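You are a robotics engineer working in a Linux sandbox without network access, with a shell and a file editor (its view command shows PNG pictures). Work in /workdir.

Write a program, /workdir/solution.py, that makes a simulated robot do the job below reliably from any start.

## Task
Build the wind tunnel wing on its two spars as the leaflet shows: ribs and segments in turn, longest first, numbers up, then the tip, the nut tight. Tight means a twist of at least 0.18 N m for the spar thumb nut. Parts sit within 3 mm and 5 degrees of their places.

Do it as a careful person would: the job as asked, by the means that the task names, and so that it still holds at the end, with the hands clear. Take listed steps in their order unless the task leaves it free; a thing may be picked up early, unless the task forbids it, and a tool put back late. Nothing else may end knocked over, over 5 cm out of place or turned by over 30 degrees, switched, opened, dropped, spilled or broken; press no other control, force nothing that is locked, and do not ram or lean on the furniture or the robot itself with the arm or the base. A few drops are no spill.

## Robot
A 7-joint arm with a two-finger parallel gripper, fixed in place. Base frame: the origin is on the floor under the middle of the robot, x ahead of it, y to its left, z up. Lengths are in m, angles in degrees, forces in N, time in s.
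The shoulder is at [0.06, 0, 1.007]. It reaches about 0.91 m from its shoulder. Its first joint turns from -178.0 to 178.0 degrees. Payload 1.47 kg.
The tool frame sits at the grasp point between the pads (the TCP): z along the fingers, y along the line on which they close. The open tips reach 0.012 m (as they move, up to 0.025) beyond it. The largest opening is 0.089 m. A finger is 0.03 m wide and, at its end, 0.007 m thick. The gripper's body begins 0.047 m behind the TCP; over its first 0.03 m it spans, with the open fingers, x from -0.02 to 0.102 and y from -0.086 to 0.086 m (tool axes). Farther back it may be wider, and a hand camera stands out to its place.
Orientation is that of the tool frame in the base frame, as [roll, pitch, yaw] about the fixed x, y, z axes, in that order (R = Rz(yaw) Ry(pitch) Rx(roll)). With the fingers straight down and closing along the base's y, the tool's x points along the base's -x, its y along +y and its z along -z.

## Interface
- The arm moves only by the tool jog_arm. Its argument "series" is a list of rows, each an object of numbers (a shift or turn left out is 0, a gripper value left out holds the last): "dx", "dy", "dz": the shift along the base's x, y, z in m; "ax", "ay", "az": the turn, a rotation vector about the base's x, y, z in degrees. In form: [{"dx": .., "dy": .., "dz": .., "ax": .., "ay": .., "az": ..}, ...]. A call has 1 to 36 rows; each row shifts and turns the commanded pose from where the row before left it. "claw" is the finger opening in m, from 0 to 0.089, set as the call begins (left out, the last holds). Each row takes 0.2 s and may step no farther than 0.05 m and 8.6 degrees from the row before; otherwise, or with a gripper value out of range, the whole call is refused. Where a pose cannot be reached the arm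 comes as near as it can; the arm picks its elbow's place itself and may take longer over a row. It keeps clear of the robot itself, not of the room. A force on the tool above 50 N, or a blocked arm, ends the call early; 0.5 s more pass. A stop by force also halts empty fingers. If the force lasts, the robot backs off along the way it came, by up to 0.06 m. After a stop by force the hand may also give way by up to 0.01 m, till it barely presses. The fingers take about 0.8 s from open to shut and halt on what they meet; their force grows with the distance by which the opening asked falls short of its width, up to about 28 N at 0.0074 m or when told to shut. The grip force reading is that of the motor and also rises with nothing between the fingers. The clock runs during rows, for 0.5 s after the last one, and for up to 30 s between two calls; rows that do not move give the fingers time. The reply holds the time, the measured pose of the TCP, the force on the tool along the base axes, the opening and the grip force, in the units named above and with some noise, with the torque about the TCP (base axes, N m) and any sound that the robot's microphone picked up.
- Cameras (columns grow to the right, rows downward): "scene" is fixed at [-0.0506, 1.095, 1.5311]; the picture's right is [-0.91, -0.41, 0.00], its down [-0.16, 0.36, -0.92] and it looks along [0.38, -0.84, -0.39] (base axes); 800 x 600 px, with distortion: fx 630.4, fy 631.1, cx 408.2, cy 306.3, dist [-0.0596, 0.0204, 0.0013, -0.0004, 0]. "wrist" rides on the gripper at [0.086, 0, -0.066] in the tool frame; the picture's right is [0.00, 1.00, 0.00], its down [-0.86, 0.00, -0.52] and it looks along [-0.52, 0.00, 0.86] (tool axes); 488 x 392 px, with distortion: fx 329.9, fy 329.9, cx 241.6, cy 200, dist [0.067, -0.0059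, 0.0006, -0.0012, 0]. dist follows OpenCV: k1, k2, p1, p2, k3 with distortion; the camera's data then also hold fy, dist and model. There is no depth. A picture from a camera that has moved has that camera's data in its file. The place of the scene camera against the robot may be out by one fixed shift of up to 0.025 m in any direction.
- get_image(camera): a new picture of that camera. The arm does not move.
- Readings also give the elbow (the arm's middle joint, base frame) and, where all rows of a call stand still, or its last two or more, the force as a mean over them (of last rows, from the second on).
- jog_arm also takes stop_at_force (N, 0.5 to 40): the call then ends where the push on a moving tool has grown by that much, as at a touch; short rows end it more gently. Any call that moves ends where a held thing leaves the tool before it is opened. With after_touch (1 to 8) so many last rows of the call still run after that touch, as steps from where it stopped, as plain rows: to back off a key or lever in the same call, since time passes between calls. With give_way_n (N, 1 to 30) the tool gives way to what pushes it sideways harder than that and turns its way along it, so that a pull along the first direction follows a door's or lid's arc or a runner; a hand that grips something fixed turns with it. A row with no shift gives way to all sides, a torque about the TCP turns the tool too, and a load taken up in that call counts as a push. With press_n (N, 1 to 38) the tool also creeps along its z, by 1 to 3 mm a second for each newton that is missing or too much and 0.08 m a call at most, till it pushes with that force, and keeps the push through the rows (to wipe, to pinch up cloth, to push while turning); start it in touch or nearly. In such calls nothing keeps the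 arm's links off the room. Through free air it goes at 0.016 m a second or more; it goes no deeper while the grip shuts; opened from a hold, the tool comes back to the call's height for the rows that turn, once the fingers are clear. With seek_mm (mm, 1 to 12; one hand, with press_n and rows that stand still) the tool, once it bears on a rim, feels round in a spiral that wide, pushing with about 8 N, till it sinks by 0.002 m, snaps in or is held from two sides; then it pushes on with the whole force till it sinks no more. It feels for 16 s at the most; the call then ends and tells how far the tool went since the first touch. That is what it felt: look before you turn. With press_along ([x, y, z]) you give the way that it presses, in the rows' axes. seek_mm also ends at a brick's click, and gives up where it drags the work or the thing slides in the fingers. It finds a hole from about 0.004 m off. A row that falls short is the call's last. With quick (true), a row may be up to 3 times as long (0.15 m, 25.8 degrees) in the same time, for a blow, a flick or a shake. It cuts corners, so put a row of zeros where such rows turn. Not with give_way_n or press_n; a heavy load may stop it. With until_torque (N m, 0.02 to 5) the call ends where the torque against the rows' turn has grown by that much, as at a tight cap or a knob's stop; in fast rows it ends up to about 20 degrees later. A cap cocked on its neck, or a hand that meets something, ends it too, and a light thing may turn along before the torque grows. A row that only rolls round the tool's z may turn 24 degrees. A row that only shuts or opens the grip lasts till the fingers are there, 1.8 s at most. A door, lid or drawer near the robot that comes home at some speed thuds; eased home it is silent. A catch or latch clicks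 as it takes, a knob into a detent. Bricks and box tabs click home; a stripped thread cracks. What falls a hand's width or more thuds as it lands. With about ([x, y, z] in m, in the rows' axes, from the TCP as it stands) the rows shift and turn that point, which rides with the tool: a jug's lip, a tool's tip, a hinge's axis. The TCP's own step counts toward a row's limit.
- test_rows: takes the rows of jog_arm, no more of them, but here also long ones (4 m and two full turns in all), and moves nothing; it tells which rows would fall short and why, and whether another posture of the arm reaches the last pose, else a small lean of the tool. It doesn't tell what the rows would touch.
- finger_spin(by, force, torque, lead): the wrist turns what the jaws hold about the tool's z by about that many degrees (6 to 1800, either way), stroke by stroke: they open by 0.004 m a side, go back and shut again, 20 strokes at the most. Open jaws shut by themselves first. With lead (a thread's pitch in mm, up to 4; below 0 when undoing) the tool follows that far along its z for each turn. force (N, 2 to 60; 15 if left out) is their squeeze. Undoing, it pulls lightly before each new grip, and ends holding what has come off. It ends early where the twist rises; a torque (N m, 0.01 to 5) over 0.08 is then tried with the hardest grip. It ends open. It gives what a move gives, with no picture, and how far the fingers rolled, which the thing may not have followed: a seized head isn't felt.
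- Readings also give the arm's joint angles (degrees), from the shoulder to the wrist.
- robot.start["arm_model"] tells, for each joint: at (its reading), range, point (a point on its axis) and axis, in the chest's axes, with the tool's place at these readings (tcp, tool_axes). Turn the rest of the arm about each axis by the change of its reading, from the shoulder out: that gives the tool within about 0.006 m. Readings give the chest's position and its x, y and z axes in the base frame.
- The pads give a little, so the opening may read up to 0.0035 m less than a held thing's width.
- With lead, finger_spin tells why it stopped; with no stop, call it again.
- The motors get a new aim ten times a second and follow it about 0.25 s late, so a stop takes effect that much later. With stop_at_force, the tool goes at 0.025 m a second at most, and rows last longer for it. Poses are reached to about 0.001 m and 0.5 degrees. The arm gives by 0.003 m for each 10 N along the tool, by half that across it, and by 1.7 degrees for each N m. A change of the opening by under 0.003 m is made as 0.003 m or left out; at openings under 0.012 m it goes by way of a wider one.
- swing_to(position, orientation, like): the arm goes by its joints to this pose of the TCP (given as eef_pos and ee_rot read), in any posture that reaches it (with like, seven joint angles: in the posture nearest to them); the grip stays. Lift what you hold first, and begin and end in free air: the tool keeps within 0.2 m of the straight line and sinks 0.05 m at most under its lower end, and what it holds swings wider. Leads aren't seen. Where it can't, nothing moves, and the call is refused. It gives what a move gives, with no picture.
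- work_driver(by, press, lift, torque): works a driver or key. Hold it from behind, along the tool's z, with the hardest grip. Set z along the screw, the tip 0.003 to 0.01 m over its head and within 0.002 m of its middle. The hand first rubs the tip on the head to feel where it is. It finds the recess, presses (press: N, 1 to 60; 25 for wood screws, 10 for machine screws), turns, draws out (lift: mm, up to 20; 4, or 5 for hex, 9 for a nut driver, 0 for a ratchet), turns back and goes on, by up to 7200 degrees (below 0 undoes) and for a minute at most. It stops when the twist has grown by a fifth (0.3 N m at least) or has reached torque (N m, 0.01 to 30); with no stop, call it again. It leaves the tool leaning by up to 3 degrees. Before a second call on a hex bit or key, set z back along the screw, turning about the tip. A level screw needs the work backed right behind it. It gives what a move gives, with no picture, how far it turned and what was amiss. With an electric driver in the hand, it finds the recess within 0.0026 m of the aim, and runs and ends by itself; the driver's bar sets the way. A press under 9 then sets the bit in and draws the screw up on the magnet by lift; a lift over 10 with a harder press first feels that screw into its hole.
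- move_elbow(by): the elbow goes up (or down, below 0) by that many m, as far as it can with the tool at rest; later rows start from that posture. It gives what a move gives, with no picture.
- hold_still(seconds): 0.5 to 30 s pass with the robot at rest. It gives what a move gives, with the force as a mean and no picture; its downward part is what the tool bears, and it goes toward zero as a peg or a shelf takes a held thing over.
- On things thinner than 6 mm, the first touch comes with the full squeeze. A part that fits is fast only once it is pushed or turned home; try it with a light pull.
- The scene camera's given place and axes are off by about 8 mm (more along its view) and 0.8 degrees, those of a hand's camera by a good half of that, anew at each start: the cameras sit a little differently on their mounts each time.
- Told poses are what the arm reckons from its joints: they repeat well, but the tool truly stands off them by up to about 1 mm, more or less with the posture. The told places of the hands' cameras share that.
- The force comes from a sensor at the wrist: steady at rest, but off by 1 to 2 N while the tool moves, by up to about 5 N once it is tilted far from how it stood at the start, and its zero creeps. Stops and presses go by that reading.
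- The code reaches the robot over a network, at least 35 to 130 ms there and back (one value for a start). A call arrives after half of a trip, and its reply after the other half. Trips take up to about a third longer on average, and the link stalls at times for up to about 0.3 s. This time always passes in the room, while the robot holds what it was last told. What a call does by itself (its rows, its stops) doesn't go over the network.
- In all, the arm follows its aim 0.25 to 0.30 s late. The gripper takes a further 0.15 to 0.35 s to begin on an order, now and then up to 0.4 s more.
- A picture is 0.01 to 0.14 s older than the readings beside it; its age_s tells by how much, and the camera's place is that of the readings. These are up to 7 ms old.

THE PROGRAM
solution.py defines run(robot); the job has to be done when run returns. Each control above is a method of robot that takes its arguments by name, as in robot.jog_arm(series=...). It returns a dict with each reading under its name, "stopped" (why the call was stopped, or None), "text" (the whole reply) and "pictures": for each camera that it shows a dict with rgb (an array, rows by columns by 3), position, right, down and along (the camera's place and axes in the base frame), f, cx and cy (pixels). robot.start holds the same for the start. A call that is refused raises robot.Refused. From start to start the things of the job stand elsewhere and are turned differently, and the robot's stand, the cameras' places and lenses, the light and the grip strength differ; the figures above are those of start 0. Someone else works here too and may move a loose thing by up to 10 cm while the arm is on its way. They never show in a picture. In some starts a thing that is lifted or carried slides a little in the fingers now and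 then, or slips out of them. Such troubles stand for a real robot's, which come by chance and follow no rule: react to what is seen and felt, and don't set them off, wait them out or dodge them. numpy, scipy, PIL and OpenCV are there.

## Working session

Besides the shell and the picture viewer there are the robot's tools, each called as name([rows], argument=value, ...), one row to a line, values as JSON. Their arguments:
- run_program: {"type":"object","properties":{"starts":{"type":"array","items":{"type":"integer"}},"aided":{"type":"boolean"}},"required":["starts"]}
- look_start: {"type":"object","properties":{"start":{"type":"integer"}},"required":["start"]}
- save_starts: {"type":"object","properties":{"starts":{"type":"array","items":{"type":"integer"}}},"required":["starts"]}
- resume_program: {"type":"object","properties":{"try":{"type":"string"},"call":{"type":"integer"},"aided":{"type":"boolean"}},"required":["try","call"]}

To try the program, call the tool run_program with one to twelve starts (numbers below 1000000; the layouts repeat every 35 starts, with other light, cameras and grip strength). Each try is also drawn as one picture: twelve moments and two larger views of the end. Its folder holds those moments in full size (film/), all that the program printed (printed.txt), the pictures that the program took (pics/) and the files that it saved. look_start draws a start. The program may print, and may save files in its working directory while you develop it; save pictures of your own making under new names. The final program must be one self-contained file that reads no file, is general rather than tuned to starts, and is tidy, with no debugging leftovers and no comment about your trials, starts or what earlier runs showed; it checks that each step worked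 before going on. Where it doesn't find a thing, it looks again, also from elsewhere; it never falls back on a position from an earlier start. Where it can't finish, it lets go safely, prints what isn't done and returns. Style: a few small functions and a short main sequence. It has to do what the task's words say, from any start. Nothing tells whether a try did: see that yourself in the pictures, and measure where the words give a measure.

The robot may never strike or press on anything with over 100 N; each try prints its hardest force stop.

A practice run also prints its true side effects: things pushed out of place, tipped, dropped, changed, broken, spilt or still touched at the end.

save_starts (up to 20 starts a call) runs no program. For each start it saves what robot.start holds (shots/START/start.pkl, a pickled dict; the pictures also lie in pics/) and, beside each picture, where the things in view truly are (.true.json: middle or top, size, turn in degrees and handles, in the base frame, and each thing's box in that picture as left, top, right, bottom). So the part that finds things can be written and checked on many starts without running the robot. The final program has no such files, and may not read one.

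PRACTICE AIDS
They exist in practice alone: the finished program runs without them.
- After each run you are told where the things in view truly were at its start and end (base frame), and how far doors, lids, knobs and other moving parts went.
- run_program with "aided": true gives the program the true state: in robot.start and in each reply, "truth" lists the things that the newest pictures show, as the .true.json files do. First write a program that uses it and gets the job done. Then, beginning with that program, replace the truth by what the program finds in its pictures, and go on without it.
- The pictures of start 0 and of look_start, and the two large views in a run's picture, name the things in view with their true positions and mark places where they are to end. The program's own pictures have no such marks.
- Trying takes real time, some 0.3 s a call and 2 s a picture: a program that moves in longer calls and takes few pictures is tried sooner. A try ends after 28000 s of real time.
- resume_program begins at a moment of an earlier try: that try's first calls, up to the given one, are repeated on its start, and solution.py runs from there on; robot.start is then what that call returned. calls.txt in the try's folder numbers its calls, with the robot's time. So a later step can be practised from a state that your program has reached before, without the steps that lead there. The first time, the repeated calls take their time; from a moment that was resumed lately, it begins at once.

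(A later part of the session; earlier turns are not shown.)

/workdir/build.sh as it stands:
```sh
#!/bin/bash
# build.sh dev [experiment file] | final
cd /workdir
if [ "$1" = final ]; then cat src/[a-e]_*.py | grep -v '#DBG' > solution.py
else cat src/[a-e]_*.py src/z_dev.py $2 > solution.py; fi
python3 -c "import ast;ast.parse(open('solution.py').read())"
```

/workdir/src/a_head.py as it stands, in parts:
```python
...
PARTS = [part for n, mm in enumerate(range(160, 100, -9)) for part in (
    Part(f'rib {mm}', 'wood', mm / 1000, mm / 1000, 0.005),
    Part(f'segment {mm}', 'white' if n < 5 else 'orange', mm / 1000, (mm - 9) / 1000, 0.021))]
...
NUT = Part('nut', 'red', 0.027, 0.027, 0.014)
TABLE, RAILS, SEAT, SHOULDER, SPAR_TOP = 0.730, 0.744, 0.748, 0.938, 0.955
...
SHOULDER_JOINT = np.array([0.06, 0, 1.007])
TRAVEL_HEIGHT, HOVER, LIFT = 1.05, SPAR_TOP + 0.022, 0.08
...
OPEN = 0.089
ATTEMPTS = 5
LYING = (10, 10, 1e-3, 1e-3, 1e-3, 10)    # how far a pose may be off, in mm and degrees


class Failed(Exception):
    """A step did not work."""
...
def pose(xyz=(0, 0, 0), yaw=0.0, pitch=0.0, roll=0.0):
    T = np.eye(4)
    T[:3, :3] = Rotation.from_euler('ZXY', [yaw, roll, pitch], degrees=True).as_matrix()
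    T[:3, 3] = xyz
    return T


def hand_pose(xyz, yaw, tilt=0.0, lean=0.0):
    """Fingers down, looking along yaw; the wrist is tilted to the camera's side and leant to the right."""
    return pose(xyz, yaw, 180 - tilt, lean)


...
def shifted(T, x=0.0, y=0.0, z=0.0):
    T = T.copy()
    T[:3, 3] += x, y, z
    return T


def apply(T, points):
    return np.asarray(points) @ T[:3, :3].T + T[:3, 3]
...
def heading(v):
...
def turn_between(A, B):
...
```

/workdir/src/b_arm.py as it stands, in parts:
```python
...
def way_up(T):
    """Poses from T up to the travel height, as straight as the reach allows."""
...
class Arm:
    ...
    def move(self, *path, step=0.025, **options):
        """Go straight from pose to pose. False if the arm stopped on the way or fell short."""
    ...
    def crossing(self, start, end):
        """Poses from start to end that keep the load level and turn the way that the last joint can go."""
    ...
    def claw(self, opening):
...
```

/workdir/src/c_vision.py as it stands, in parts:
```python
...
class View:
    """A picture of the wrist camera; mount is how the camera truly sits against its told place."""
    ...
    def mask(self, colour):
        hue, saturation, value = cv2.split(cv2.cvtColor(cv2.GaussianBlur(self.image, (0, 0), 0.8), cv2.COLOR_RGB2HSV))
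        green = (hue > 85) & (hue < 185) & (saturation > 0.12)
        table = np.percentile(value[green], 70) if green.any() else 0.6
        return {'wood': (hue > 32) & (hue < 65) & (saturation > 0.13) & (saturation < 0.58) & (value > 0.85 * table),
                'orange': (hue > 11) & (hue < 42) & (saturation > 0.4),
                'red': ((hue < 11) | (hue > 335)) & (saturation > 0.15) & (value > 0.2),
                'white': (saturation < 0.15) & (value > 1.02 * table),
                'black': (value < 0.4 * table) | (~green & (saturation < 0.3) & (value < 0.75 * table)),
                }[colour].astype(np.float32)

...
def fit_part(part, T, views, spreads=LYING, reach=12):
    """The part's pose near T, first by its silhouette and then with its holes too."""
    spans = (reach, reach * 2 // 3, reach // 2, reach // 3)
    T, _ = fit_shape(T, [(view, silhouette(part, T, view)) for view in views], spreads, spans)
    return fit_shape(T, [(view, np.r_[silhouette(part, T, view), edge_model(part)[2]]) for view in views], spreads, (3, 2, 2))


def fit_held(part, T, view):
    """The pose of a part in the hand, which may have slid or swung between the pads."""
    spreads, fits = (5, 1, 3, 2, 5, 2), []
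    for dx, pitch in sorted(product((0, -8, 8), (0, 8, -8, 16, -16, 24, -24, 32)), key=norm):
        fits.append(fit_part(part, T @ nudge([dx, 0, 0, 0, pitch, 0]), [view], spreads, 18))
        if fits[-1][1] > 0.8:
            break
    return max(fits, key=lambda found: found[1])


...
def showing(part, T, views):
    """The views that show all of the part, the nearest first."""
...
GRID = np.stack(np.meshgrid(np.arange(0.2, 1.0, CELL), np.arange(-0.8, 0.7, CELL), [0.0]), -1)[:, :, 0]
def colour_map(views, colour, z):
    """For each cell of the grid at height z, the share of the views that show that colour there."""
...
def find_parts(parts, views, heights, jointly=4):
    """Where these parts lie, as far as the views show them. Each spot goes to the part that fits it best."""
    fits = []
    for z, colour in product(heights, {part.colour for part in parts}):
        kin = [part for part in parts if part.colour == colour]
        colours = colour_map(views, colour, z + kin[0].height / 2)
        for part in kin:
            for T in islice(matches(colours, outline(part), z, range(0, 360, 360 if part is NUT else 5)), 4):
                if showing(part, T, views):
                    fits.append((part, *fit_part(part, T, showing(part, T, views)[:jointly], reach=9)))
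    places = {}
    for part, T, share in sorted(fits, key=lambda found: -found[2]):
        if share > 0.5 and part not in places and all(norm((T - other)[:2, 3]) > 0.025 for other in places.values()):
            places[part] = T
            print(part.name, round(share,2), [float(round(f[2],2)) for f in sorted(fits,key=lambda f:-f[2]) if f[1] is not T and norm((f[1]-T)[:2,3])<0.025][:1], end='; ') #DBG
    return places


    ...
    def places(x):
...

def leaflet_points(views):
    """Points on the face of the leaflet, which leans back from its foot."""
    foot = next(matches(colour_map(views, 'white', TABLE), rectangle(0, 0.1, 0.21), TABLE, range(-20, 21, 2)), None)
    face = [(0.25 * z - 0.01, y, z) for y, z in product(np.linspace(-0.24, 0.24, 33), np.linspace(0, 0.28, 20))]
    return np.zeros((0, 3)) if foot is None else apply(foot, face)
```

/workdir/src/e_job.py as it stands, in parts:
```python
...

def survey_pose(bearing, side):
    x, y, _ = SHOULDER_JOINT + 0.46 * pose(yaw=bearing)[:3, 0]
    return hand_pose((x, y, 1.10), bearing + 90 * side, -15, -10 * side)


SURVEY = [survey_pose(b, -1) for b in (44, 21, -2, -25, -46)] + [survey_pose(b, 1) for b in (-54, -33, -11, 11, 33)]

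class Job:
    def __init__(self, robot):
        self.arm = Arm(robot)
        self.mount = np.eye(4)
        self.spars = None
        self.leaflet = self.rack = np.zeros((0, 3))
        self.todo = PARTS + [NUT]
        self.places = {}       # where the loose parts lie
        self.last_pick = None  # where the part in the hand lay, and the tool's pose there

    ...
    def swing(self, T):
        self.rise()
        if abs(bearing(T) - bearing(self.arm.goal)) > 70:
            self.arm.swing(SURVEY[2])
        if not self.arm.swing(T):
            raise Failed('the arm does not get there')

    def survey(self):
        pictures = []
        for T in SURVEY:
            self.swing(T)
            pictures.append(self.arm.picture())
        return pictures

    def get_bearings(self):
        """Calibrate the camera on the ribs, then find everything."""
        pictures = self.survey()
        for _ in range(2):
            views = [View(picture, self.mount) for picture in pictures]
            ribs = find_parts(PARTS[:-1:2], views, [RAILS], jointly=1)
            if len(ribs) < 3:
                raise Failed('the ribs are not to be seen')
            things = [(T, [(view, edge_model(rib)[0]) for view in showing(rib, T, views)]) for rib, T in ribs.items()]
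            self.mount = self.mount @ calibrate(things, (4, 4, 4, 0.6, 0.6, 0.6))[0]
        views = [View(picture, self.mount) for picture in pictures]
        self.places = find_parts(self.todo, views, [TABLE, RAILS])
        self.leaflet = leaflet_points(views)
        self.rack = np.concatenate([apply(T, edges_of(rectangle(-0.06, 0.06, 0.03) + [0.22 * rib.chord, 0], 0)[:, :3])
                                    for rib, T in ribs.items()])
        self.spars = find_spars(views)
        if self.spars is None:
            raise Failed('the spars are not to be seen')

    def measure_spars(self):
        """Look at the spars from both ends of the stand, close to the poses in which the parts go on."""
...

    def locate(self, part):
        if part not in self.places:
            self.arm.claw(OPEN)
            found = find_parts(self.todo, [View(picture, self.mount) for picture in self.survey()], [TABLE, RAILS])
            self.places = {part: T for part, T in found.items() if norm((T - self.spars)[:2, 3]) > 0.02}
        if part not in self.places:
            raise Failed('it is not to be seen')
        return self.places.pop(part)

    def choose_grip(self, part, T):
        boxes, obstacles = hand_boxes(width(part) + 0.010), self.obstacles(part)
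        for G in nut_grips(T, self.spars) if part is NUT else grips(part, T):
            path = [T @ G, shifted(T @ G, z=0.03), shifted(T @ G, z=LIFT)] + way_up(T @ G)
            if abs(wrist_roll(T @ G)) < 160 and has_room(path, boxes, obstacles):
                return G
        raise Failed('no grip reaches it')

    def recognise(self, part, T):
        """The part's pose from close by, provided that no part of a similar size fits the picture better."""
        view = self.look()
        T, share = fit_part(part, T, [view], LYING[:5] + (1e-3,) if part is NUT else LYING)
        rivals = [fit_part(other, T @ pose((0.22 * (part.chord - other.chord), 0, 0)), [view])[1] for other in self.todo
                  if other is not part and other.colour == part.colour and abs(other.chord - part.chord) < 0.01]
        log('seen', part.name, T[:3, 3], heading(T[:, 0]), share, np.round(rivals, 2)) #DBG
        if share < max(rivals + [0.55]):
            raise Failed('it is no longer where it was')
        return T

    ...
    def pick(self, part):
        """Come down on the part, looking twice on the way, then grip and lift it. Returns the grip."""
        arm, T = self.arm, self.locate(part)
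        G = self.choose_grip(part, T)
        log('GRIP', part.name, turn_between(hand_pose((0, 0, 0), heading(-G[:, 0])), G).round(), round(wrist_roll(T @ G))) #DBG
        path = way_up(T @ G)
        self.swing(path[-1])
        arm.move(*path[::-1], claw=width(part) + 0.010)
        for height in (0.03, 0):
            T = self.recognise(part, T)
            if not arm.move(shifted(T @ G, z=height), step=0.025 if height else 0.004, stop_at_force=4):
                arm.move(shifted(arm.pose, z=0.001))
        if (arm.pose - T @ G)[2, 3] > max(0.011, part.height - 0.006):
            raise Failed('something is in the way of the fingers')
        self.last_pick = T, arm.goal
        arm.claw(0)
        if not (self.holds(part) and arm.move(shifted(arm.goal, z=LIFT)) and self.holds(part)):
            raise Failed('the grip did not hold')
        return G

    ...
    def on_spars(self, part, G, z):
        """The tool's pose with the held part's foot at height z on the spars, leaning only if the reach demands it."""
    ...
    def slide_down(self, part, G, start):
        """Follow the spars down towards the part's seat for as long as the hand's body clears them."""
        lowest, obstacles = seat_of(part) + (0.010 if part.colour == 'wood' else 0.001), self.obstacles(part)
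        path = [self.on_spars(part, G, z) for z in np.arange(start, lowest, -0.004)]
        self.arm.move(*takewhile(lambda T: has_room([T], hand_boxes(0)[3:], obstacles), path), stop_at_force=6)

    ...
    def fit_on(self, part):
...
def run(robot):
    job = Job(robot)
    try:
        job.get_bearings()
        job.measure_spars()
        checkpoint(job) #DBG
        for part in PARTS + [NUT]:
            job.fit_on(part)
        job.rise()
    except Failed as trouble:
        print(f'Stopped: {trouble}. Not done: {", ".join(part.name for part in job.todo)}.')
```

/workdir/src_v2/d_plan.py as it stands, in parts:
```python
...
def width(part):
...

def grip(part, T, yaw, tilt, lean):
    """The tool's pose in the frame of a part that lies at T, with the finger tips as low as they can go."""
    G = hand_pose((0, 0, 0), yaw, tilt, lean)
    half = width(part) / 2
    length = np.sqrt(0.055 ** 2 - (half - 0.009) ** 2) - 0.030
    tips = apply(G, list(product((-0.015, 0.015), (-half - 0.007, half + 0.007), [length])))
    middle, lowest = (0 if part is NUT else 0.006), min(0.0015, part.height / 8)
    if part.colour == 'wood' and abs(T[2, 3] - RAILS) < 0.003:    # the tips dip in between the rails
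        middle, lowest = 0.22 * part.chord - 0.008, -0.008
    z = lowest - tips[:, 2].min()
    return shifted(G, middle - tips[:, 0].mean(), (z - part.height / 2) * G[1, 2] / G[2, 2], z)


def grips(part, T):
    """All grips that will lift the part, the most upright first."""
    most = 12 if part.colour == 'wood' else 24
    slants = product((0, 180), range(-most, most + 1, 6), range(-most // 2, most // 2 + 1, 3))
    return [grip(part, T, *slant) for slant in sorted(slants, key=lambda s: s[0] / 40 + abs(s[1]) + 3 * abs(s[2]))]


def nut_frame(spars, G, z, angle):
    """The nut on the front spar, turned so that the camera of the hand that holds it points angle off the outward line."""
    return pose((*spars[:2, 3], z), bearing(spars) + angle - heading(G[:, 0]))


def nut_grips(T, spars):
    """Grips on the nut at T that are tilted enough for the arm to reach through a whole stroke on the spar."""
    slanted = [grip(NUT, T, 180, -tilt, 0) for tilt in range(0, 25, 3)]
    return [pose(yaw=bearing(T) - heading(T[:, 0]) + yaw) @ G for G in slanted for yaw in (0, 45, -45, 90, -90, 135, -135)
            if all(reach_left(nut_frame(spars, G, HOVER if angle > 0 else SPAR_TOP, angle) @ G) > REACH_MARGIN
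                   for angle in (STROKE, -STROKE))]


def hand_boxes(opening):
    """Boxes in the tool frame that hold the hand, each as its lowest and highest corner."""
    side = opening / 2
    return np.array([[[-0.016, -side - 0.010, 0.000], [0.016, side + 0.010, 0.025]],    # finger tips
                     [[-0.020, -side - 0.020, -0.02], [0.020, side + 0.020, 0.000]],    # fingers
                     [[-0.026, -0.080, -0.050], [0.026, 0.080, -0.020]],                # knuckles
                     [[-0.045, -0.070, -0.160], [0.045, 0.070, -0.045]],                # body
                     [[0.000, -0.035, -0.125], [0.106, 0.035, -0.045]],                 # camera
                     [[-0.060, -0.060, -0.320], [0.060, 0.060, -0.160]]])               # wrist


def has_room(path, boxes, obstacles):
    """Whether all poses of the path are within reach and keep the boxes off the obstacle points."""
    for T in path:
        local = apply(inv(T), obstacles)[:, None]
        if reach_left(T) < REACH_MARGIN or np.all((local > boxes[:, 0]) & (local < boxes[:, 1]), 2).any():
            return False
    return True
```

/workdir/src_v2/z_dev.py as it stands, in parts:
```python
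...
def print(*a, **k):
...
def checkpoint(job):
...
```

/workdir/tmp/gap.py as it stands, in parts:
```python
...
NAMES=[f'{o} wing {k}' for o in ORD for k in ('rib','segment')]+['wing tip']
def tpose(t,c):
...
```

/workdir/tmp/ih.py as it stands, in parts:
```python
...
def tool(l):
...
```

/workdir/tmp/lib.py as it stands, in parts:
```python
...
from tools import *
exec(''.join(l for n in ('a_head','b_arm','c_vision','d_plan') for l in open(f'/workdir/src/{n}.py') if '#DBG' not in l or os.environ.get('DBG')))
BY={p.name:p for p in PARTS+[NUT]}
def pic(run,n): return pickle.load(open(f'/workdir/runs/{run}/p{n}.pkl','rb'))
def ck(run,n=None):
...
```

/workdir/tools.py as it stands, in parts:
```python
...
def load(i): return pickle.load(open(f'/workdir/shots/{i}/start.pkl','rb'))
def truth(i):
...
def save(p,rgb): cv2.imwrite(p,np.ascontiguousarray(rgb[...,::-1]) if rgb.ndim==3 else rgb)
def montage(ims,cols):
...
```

View /workdir/tmp/o.png

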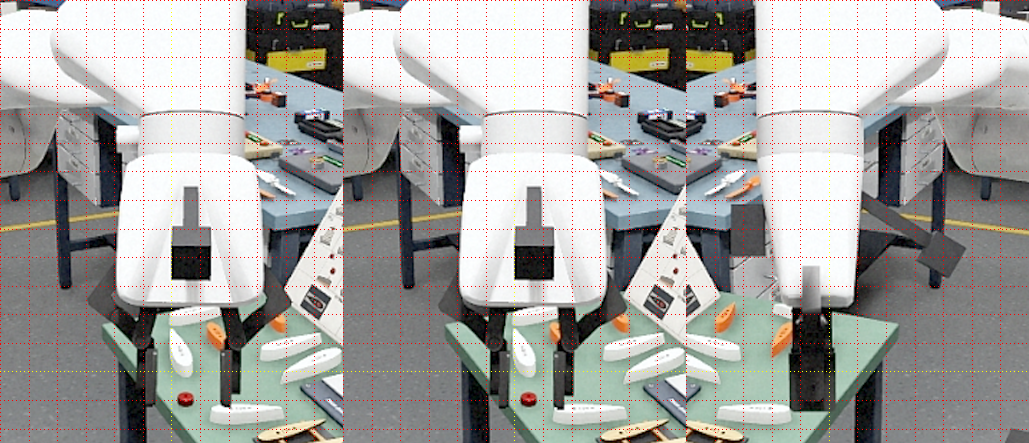

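```bash
cd /workdir && cat > tmp/ed.py <<'E'
def sub(p,a,b):
    s=open(p).read(); assert s.count(a)==1,(p,a,s.count(a)); open(p,'w').write(s.replace(a,b))
def between(p,a,b,new):
    s=open(p).read(); i=s.index(a); j=s.index(b,i); open(p,'w').write(s[:i]+new+s[j:])
A,B,C,D,E=['/workdir/src/'+n for n in ('a_head.py','b_arm.py','c_vision.py','d_plan.py','e_job.py')]
E
cd tmp && python3 - <<'E'
from ed import *
between(D,"def hand_boxes(","def has_room(",'''def hand_boxes(opening):
    """Boxes in the tool frame that hold the hand, each as its lowest and highest corner."""
    side = opening / 2
    return np.array([[[x0, -y, z0], [x1, y, z1]] for x0, x1, y, z0, z1 in (
        (-0.017, 0.017, side + 0.009, 0.000, 0.025),            # finger tips
        (-0.019, 0.019, side + 0.020, -0.020, 0.000),           # fingers
        (-0.018, 0.018, side + 0.038, -0.045, -0.020),          # links
        (-0.015, 0.015, 0.061 + 0.64 * side, -0.080, -0.035),   # knuckles
        (-0.028, 0.028, 0.057, -0.100, -0.045),                 # body
        (-0.060, 0.042, 0.054, -0.190, -0.076),                 # upper body
        (0.000, 0.106, 0.022, -0.135, -0.054),                  # camera
        (-0.060, 0.060, 0.060, -0.320, -0.190))])               # wrist


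''')
sub(E,"hand_boxes(0)[3:]","hand_boxes(0)[4:]")
sub(D,"""    most = 12 if part.colour == 'wood' else 24
    slants = product((0, 180), range(-most, most + 1, 6), range(-most // 2, most // 2 + 1, 3))""","""    most = 12 if part.colour == 'wood' else 30
    slants = product((0, 180), range(-most, most + 1, 6), range(-most // 2, most // 2 + 1, 3))""")
E
cat > plan2.py <<'E'
from lib import *
from gap import NAMES,tpose
log=lambda *a,**k:0
exec(''.join(l for l in open('/workdir/src/e_job.py') if '#DBG' not in l))
def mkjob(i):
    t=truth(i); P={p:tpose(t[n],p.chord if p is not NUT else 0) for n,p in zip(NAMES+['spar thumb nut'],PARTS+[NUT]) if n in t}
    j=Job.__new__(Job); x,y=ST[i]; j.spars=pose((x,y+0.01,SHOULDER),-90); j.todo=PARTS+[NUT]; j.places=P
    j.leaflet=apply(pose((x+0.085,y-0.25,TABLE)),[(0.25*z-0.01,y,z) for y,z in product(np.linspace(-0.24,0.24,33),np.linspace(0,0.28,20))])
    j.table=np.array([[0,-1],[1,1.]])
    return j
ST=pickle.load(open('/workdir/tmp/stands.pkl','rb'))
if __name__=='__main__':
  print(len(ST))
  for i in ST:
    j=mkjob(i); out=[]
    for p in PARTS+[NUT]:
        if p in j.places:
            T=j.places.pop(p)
            try:
                G=j.choose_grip(p,T); s=turn_between(hand_pose((0, 0, 0), heading(-G[:, 0])), G).round().astype(int)[:2]
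                roll=norm(turn_between(j.spars@G,j.on_spars(p,G,SHOULDER))) if p is not NUT else 0
                if p is not NUT and (s.any() or roll>4): out.append(f'{p.name[0]}{p.name[-3:]}:{s[0]},{s[1]}'+(f' roll{roll:.0f}' if roll>3 else ''))
            except Failed: out.append(p.name+':NONE')
        j.todo.remove(p)
    if out: print(i,*out)
E
python3 plan2.py
```

```text
35
0 s151:0,18 s106:0,-30 roll6
1 s142:6,0 s133:0,-18 segment 124:NONE
2 s124:15,6
3 s106:0,-6
6 r160:0,0 roll12 s160:0,0 roll10 r151:0,0 roll12 s151:0,0 roll10 r142:0,0 roll12 s142:0,0 roll10 r133:0,0 roll12 s133:0,0 roll10 r124:0,0 roll11 s124:0,0 roll10 r115:0,0 roll11 s115:0,0 roll10 r106:0,0 roll11 s106:0,0 roll10 ttip:0,0 roll10
7 s106:0,6
8 s151:0,-30 s133:0,12 s106:0,6
9 s106:3,-6
10 s133:0,-24 roll3
11 s106:3,-6
13 s160:0,0 roll4 s151:0,0 roll4 s142:0,0 roll4 s133:0,0 roll4 s124:0,0 roll4 s115:0,0 roll4 s106:3,-6 ttip:0,0 roll4
14 s115:0,24 nut:NONE
15 ttip:0,18
16 r160:0,0 roll6 s160:0,0 roll6 r151:0,0 roll6 s151:0,0 roll6 r142:0,0 roll6 s142:0,0 roll6 r133:0,0 roll6 s133:0,24 roll9 r124:0,0 roll6 s124:0,0 roll6 r115:0,0 roll6 s115:0,0 roll6 r106:0,0 roll6 s106:0,24 roll9 ttip:0,0 roll6
17 s115:0,12
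19 s160:9,0
21 s133:0,-6
22 segment 151:NONE s115:0,24 roll9 s106:0,-12
24 segment 160:NONE
25 s133:3,6
27 s115:0,6
28 s106:8,24
29 ttip:0,24
30 s106:0,24 nut:NONE
31 s133:0,-24 s106:2,30
33 s151:0,6 s106:0,-30 roll5
```

```bash
cd /workdir/tmp && python3 - <<'E'
from ed import *
between(D,"def grip(","def nut_frame(",'''def grip(part, T, yaw, tilt, lean, aft=0):
    """The tool's pose in the frame of a part that lies at T, with the finger tips as low as they can go."""
    G = hand_pose((0, 0, 0), yaw, tilt, lean)
    half = width(part) / 2
    length = np.sqrt(0.055 ** 2 - (half - 0.009) ** 2) - 0.030
    tips = apply(G, list(product((-0.015, 0.015), (-half - 0.007, half + 0.007), [length])))
    middle, lowest = (0 if part is NUT else 0.006 + aft / 1000), min(0.0015, part.height / 8)
    if part.colour == 'wood' and abs(T[2, 3] - RAILS) < 0.001 and not aft:    # the tips dip in between the rails
        middle, lowest = 0.22 * part.chord - 0.008, -0.008
    z = lowest - tips[:, 2].min()
    return shifted(G, middle - tips[:, 0].mean(), (z - part.height / 2) * G[1, 2] / G[2, 2], z)


def grips(part, T):
    """All grips that will lift the part, the most upright and central first."""
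    tilt, lean = (12, 6) if part.colour == 'wood' else (30, 21)
    slants = product((0, 180), range(-tilt, tilt + 1, 6), range(-lean, lean + 1, 3), (0, 15, -15, 30))
    return (grip(part, T, *s) for s in sorted(slants, key=lambda s: np.abs(s) @ [1 / 40, 1, 3, 0.8]))


''')
sub(D,"for tilt in range(0, 25, 3)]","for tilt in range(0, 37, 3)]")
E
python3 - <<'E'
from plan2 import *
import time
for i,name in ((1,'segment 124'),(14,'nut'),(22,'segment 151'),(24,'segment 160'),(30,'nut'),(29,'tip'),(0,'segment 106'),(8,'segment 151')):
    j=mkjob(i); p=BY[name]
    for q in (PARTS+[NUT])[:(PARTS+[NUT]).index(p)]: j.todo.remove(q); j.places.pop(q,None)
    T=j.places.pop(p); t=time.time()
    try: G=j.choose_grip(p,T); s=(turn_between(hand_pose((0, 0, 0), heading(-G[:, 0])), G).round().astype(int)[:2],G[0,3].round(3))
    except Failed: s=None
    print(i,name,T[:2,3].round(3),round(heading(T[:,0])),'spars',j.spars[:2,3],s,round(time.time()-t,1))
E
```

```text
1 segment 124 [ 0.681 -0.297] -177 spars [ 0.682 -0.151] (array([-18,   6]), np.float64(0.009)) 0.4
14 nut [ 0.759 -0.191] -115 spars [0.698 0.029] (array([35,  6]), np.float64(0.002)) 0.1
22 segment 151 [ 0.729 -0.337] -94 spars [ 0.648 -0.297] None 1.2
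24 segment 160 [ 0.677 -0.139] -177 spars [ 0.694 -0.005] (array([-21,   6]), np.float64(0.009)) 0.4
30 nut [ 0.759 -0.196] 107 spars [ 0.708 -0.033] (array([-29,  -6]), np.float64(-0.003)) 0.1
29 tip [ 0.641 -0.098] -114 spars [0.602 0.075] (array([ 0, 24]), np.float64(0.016)) 0.0
0 segment 106 [ 0.774 -0.289] -80 spars [0.75  0.065] (array([  0, -30]), np.float64(-0.006)) 0.1
8 segment 151 [ 0.671 -0.521] -73 spars [ 0.708 -0.121] (array([  0, -30]), np.float64(-0.006)) 0.1
```

```bash
cd /workdir/tmp && python3 - <<'E'
from ed import *
sub(A,"ATTEMPTS = 5\nLYING = (10, 10, 1e-3, 1e-3, 1e-3, 10)    # how far a pose may be off, in mm and degrees\n",
 "ATTEMPTS = 8\nFLAT, ASKEW = (10, 10, 1e-3, 1e-3, 1e-3, 10), (10, 10, 8, 8, 8, 10)    # how far a pose may be off, in mm and degrees\n")
for p in (C,E):
    s=open(p).read(); open(p,'w').write(s.replace('LYING','FLAT'))
sub(C,"def fit_held(",'''def fit_lying(part, T, views, reach=12):
    """The pose of a part that lies near T: flat on the table or on the rails, unless it fits clearly better askew."""
    level = min((TABLE, RAILS), key=lambda z: abs(z - T[2, 3]))
    flat, share = fit_part(part, pose((*T[:2, 3], level), heading(T[:, 0])), views, FLAT, reach)
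    if share < 0.75:
        askew, better = fit_part(part, fit_part(part, T, views, ASKEW, reach)[0], views, ASKEW, 6)
        if better > share + 0.1:
            return askew, better
    return flat, share


def fit_held(''')
sub(C,"""    fits = []
    for z, colour in product(heights,""","""    fits, fitter = [], fit_lying if jointly > 1 else fit_part
    for z, colour in product(heights,""")
sub(C,"*fit_part(part, T, showing(part, T, views)[:jointly], reach=9)","*fitter(part, T, showing(part, T, views)[:jointly], reach=9)")
sub(C,"""        green = (hue > 85) & (hue < 185) & (saturation > 0.12)
""","""        green = (hue > 85) & (hue < 185) & (saturation > 0.12)
""")
sub(C,"        return {'wood':","        return {'green': green,\n                'wood':")
sub(C,"def leaflet_points(",'''def table_corners(views):
    """The lowest and the highest x and y of the green table top."""
    return np.percentile(GRID[colour_map(views, 'green', TABLE) > 0.7][:, :2], [0.5, 99.5], axis=0)


def leaflet_points(''')
between(E,"def survey_pose(","class Job:",'''def survey_poses(turn=0):
    """An arc over the table and back, looking from either side; each turn takes other standpoints."""
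    arcs = [(b, -1) for b in (44, 21, -2, -25, -46)] + [(b, 1) for b in (-54, -33, -11, 11, 33)]
    radius, offset = (0.46, 0.40, 0.52)[turn % 3], (0, -8, 8, 4)[turn % 4]
    return [hand_pose(SHOULDER_JOINT + apply(pose(yaw=b + offset), (radius, 0, 0.093)), b + offset + 90 * side, -15, -10 * side)
            for b, side in arcs]


''')
sub(E,"self.arm.swing(SURVEY[2])","self.arm.swing(survey_poses()[2])")
sub(E,"    def survey(self):\n        pictures = []\n        for T in SURVEY:","    def survey(self, turn):\n        pictures = []\n        for T in survey_poses(turn):")
sub(E,"    def get_bearings(self):","    def get_bearings(self, turn):")
sub(E,"pictures = self.survey()\n","pictures = self.survey(turn)\n")
sub(E,"        self.leaflet = leaflet_points(views)\n","        self.leaflet, self.table = leaflet_points(views), table_corners(views)\n")
sub(E,"        self.spars = None\n","        self.spars = self.table = None\n")
sub(E,"        self.last_pick = None ","        self.misses = 0        # how often the next part has been sought in vain\n        self.last_pick = None ")
between(E,"    def locate(","    def choose_grip(",'''    def locate(self, part):
        if part not in self.places:
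            self.arm.claw(OPEN)
            views = [View(picture, self.mount) for picture in self.survey(self.misses)]
            found = find_parts(self.todo, views, [TABLE, RAILS])
            self.places = {part: T for part, T in found.items() if norm((T - self.spars)[:2, 3]) > 0.02}
        self.misses = 0 if part in self.places else self.misses + 1
        if self.misses:
            raise Failed('it is not to be seen')
        return self.places.pop(part)

    def lift(self, tool):
        """Poses from a grip up to the carrying height, away from the table's edge."""
        inwards = np.clip(tool[:2, 3], self.table[0] + 0.06, self.table[1] - 0.06) - tool[:2, 3]
        return [shifted(tool, z=0.028), shifted(tool, *inwards, LIFT)]

''')
sub(E,"path = [T @ G, shifted(T @ G, z=0.03), shifted(T @ G, z=LIFT)] + way_up(T @ G)","path = [T @ G, shifted(T @ G, z=LIFT), *self.lift(T @ G), *way_up(T @ G)]")
sub(E,"arm.move(shifted(arm.goal, z=LIFT)) and","arm.move(*self.lift(arm.goal)) and")
sub(E,"T, share = fit_part(part, T, [view], FLAT[:5] + (1e-3,) if part is NUT else FLAT)","T, share = fit_lying(part, T, [view])")
sub(E,"rivals = [fit_part(other, T @ pose((0.22 * (part.chord - other.chord), 0, 0)), [view])[1]","rivals = [fit_part(other, T @ pose((0.22 * (part.chord - other.chord), 0, 0)), [view])[1]")
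sub(E,"log('seen', part.name, T[:3, 3], heading(T[:, 0]), share, np.round(rivals, 2)) #DBG","log('seen', part.name, T[:3, 3], heading(T[:, 0]), share, np.round(rivals, 2)); T[2, 2] < 0.99999 and log('askew', turn_between(pose(yaw=heading(T[:, 0])), T).round(1)) #DBG")
sub(E,"arm.move(shifted(T @ G, z=height), step","arm.move(T @ shifted(G, z=height), step")
sub(E,"job.get_bearings()","job.get_bearings(0)")
# the nut is round: keep its frame from turning
sub(C,'''    spans = (reach, reach * 2 // 3, reach // 2, reach // 3)
''','''    spans = (reach, reach * 2 // 3, reach // 2, reach // 3)
    spreads = (*spreads[:5], 1e-3) if part is NUT else spreads
''')
E
cat > exp.py <<'E'
def experiment(robot):
    job = Job(robot); arm = job.arm
    job.get_bearings(0); job.measure_spars(); print(job.table)
    P = dict(job.places); by = {p.name: p for p in PARTS + [NUT]}
    def over(name, x, y, yaw): 
        T = P[by[name]]; return pose(apply(T, (x, y, 0)) * [1, 1, 0] + [0, 0, 0.81], heading(T[:, 0]) + yaw)
    plan = [('rib 160', over('rib 133', 0.0, 0.01, 35)), ('segment 160', over('rib 124', -0.01, -0.08, 70)),
            ('rib 151', over('segment 160', 0, 0, 20)), ('segment 151', over('segment 133', 0.02, -0.055, 60)),
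            ('rib 142', over('segment 142', 0.03, -0.06, 70))]
    for name, T in plan:
        G = job.pick(by[name])
        arm.move(*arm.crossing(arm.goal, T @ G)); arm.claw(0.06)
    job.places = {}
    checkpoint(job)
    for part in PARTS[:6]:
        job.fit_on(part)
E
cd ..; ./build.sh dev tmp/exp.py
```

```text
(no output)
```

run_program(starts=[29])

```text
start 29: the program ran to its end; ended at 946 s after 522 calls; force stops 0; side effects: wing bay2 on the floor; picture: runs/026_start29/film.png
truly, at the start (base frame, m): first wing rib middle [0.42, 0.327, 0.746], turned 0.0 degrees; first wing segment middle [0.465, -0.106, 0.74], turned -17.0 degrees; second wing rib middle [0.42, 0.445, 0.746], turned 0.0 degrees; second wing segment middle [0.426, -0.322, 0.741], turned -7.0 degrees; third wing rib middle [0.421, 0.15, 0.746], turned 0.0 degrees; third wing segment middle [0.396, -0.188, 0.74], turned -3.0 degrees; fourth wing rib middle [0.421, 0.268, 0.746], turned 0.0 degrees; fourth wing segment middle [0.397, -0.385, 0.74], turned -1.0 degrees; fifth wing rib middle [0.421, 0.091, 0.746], turned 0.0 degrees; fifth wing segment middle [0.475, -0.001, 0.74], turned -154.0 degrees; sixth wing rib middle [0.421, 0.209, 0.746], turned 0.0 degrees; sixth wing segment middle [0.439, -0.255, 0.74], turned -6.0 degrees; seventh wing rib middle [0.42, 0.386, 0.746], turned 0.0 degrees; seventh wing segment middle [0.584, -0.298, 0.74], turned 106.0 degrees; wing tip middle [0.632, -0.117, 0.736], turned -114.0 degrees; spar thumb nut middle [0.352, -0.109, 0.737], turned 172.0 degrees
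truly, at the end (base frame, m): first wing rib middle [0.601, 0.03, 0.75], turned -90.0 degrees; first wing segment middle [0.6, 0.03, 0.763], turned -90.0 degrees; second wing rib middle [0.601, 0.032, 0.776], turned -90.0 degrees; third wing rib middle [0.378, -0.233, 0.745], turned 37.0 degrees; third wing segment middle [0.396, -0.188, 0.74], turned -3.0 degrees; fourth wing rib middle [0.42, 0.267, 0.746], turned -2.0 degrees; fourth wing segment middle [0.397, -0.385, 0.74], turned -1.0 degrees; fifth wing rib middle [0.423, 0.095, 0.746], turned -2.0 degrees; fifth wing segment middle [0.475, -0.001, 0.74], turned -154.0 degrees; sixth wing rib middle [0.421, 0.209, 0.746], turned 0.0 degrees; sixth wing segment middle [0.439, -0.255, 0.74], turned -6.0 degrees; seventh wing rib middle [0.42, 0.386, 0.746], turned 0.0 degrees; seventh wing segment middle [0.584, -0.298, 0.74], turned 106.0 degrees; wing tip middle [0.632, -0.117, 0.736], turned -114.0 degrees; spar thumb nut middle [0.352, -0.109, 0.737], turned 172.0 degrees; rib board middle [0.421, 0.268, 0.737], turned -90.0 degrees
[[ 0.308 -0.431]
 [ 0.911  0.499]]
segment 151: it is not to be seen
segment 151: it is not to be seen
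segment 151: it is not to be seen
segment 151: it is not to be seen
segment 151: it is not to be seen
segment 151: it is not to be seen
segment 151: it is not to be seen
segment 151: it is not to be seen
Traceback (most recent call last):
  File "solution.py", line 942, in run
    (globals().get('experiment') or _run)(Spy(robot))
    ~~~~~~~~~~~~~~~~~~~~~~~~~~~~~~~~~~~~~^^^^^^^^^^^^
  File "solution.py", line 960, in experiment
    job.fit_on(part)
    ~~~~~~~~~~^^^^^^
  File "solution.py", line 889, in fit_on
    raise Failed(f'{part.name} could not be put on')
<run_path>.Failed: segment 151 could not be put on
```

```bash
cd /workdir && ./ev.sh 026_start29 | sed 's/|seated[^|]*//; s/held //' | cut -c1-230 | tail -9; grep -n 'segment 133 0\.' runs/026_start29/log.txt | sed -n 2,3p | sed 's/segment /s/g; s/rib /r/g' | cut -c1-400
cat > tmp/top.py <<'E'
from lib import *
def pics(run): return sorted(int(f.split('/p')[-1][:-4]) for f in glob.glob(f'/workdir/runs/{run}/p[0-9]*.pkl'))
def survey_after(run,n):
    return [View(pic(run,k)[0],ck(run)['mount']) for k in [k for k in pics(run) if k>n][:10]]
if __name__=='__main__':
    run,n=sys.argv[1],int(sys.argv[2]); V=survey_after(run,n)
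    save('/workdir/tmp/o.png',montage([(V[int(k)].image*255).astype(np.uint8) for k in sys.argv[3:]],2))
E
n=$(ls runs/026_start29 | grep '^ck' | sed 's/ck//; s/.pkl//' | sort -n | head -1); echo $n; cd tmp; python3 top.py 026_start29 $n 1 2 3 7
```

```text
|mount [0.53 2.73 1.1 0.23 -0.25 -0.21] 0.94|mount [0.06 0.05 0 0.01 -0.01 0] 0.94 <survey>|mount [-0.08 -0.01 0 0.05 -0.01 0.13] 0.79|spars [0.6014 0.0646 0.938] -90.06 0.79|[[0.308 -0.431]| [0.911 0.499]]
rib 160 -138|s0.96|s0.95
seg 160 2|s0.85|s0.87
rib 151 -129|s0.95|s0.94
seg 151 144|s0.95|s0.92 !111: thud
rib 142 -157|s0.95|s0.94|ck129 <survey>
rib 160 -4|s0.92|askew [-4.7 -0.4 0.1]|s0.94|askew [-4.7 -0.3 0.1]|[-0.3 0 -0.1] [0.4 0.2 0] 0.88 !186: thud|r894 879 0.19|ck190
seg 160 112|s0.95|askew [9.6 0.3 0.3]|s0.94|askew [9.5 0.3 0.3]|[-0.7 0 -0.2] [0.6 0 -0.1] 0.89|B939.0 !217: thud|r890 877 0.19|ck221
rib 151 -19|s0.96|s0.97|[0.2 0 -0.1] [-0.6 0.1 0.2] 0.84|r890 879 0.27|ck249 <survey>|segment 151: it is not to be seen <survey>|segment 151: it is not to be seen <survey>|segment 151: it is not to be seen <survey>|segment 151: it
186:s160 0.9 [0.9]; r151 0.89 [0.87]; r160 0.89 [0.67]; s133 0.88 [0.88]; s106 0.86 [0.84]; r106 0.86 [0.65]; s124 0.84 [0.83]; s115 0.81 [0.81]; r115 0.8 [0.65]; r142 0.8 [0.79]; tip 0.77 [0.76]; s142 0.76 [0.75]; nut 0.66 [0.63]; GRIP r160 [0. 0. 0.] -4
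338:s133 0.92 [0.91]; r142 0.9 [0.82]; r106 0.89 []; s106 0.88 [0.86]; r133 0.86 [0.86]; s124 0.86 [0.84]; r115 0.85 [0.84]; s115 0.83 [0.82]; s142 0.8 [0.79]; r124 0.79 [0.78]; tip 0.74 [0.72]; nut 0.69 [0.66]; s151: it is not to be seen
129
```

View /workdir/tmp/o.png

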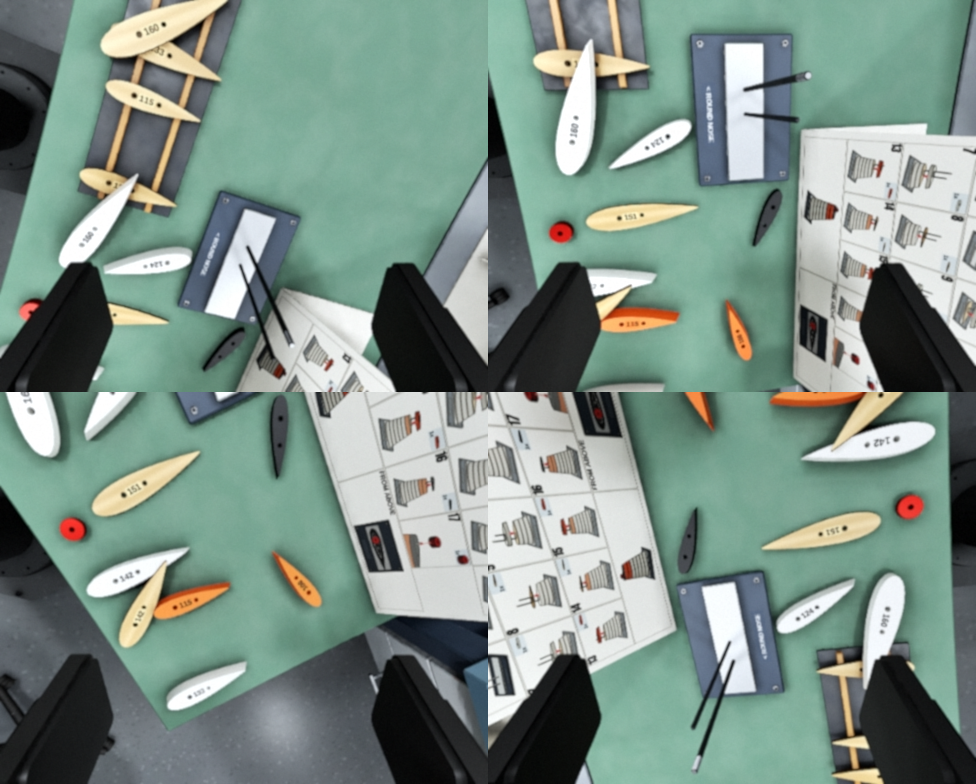

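```bash
cd /workdir && ./build.sh dev
```

```text
(no output)
```

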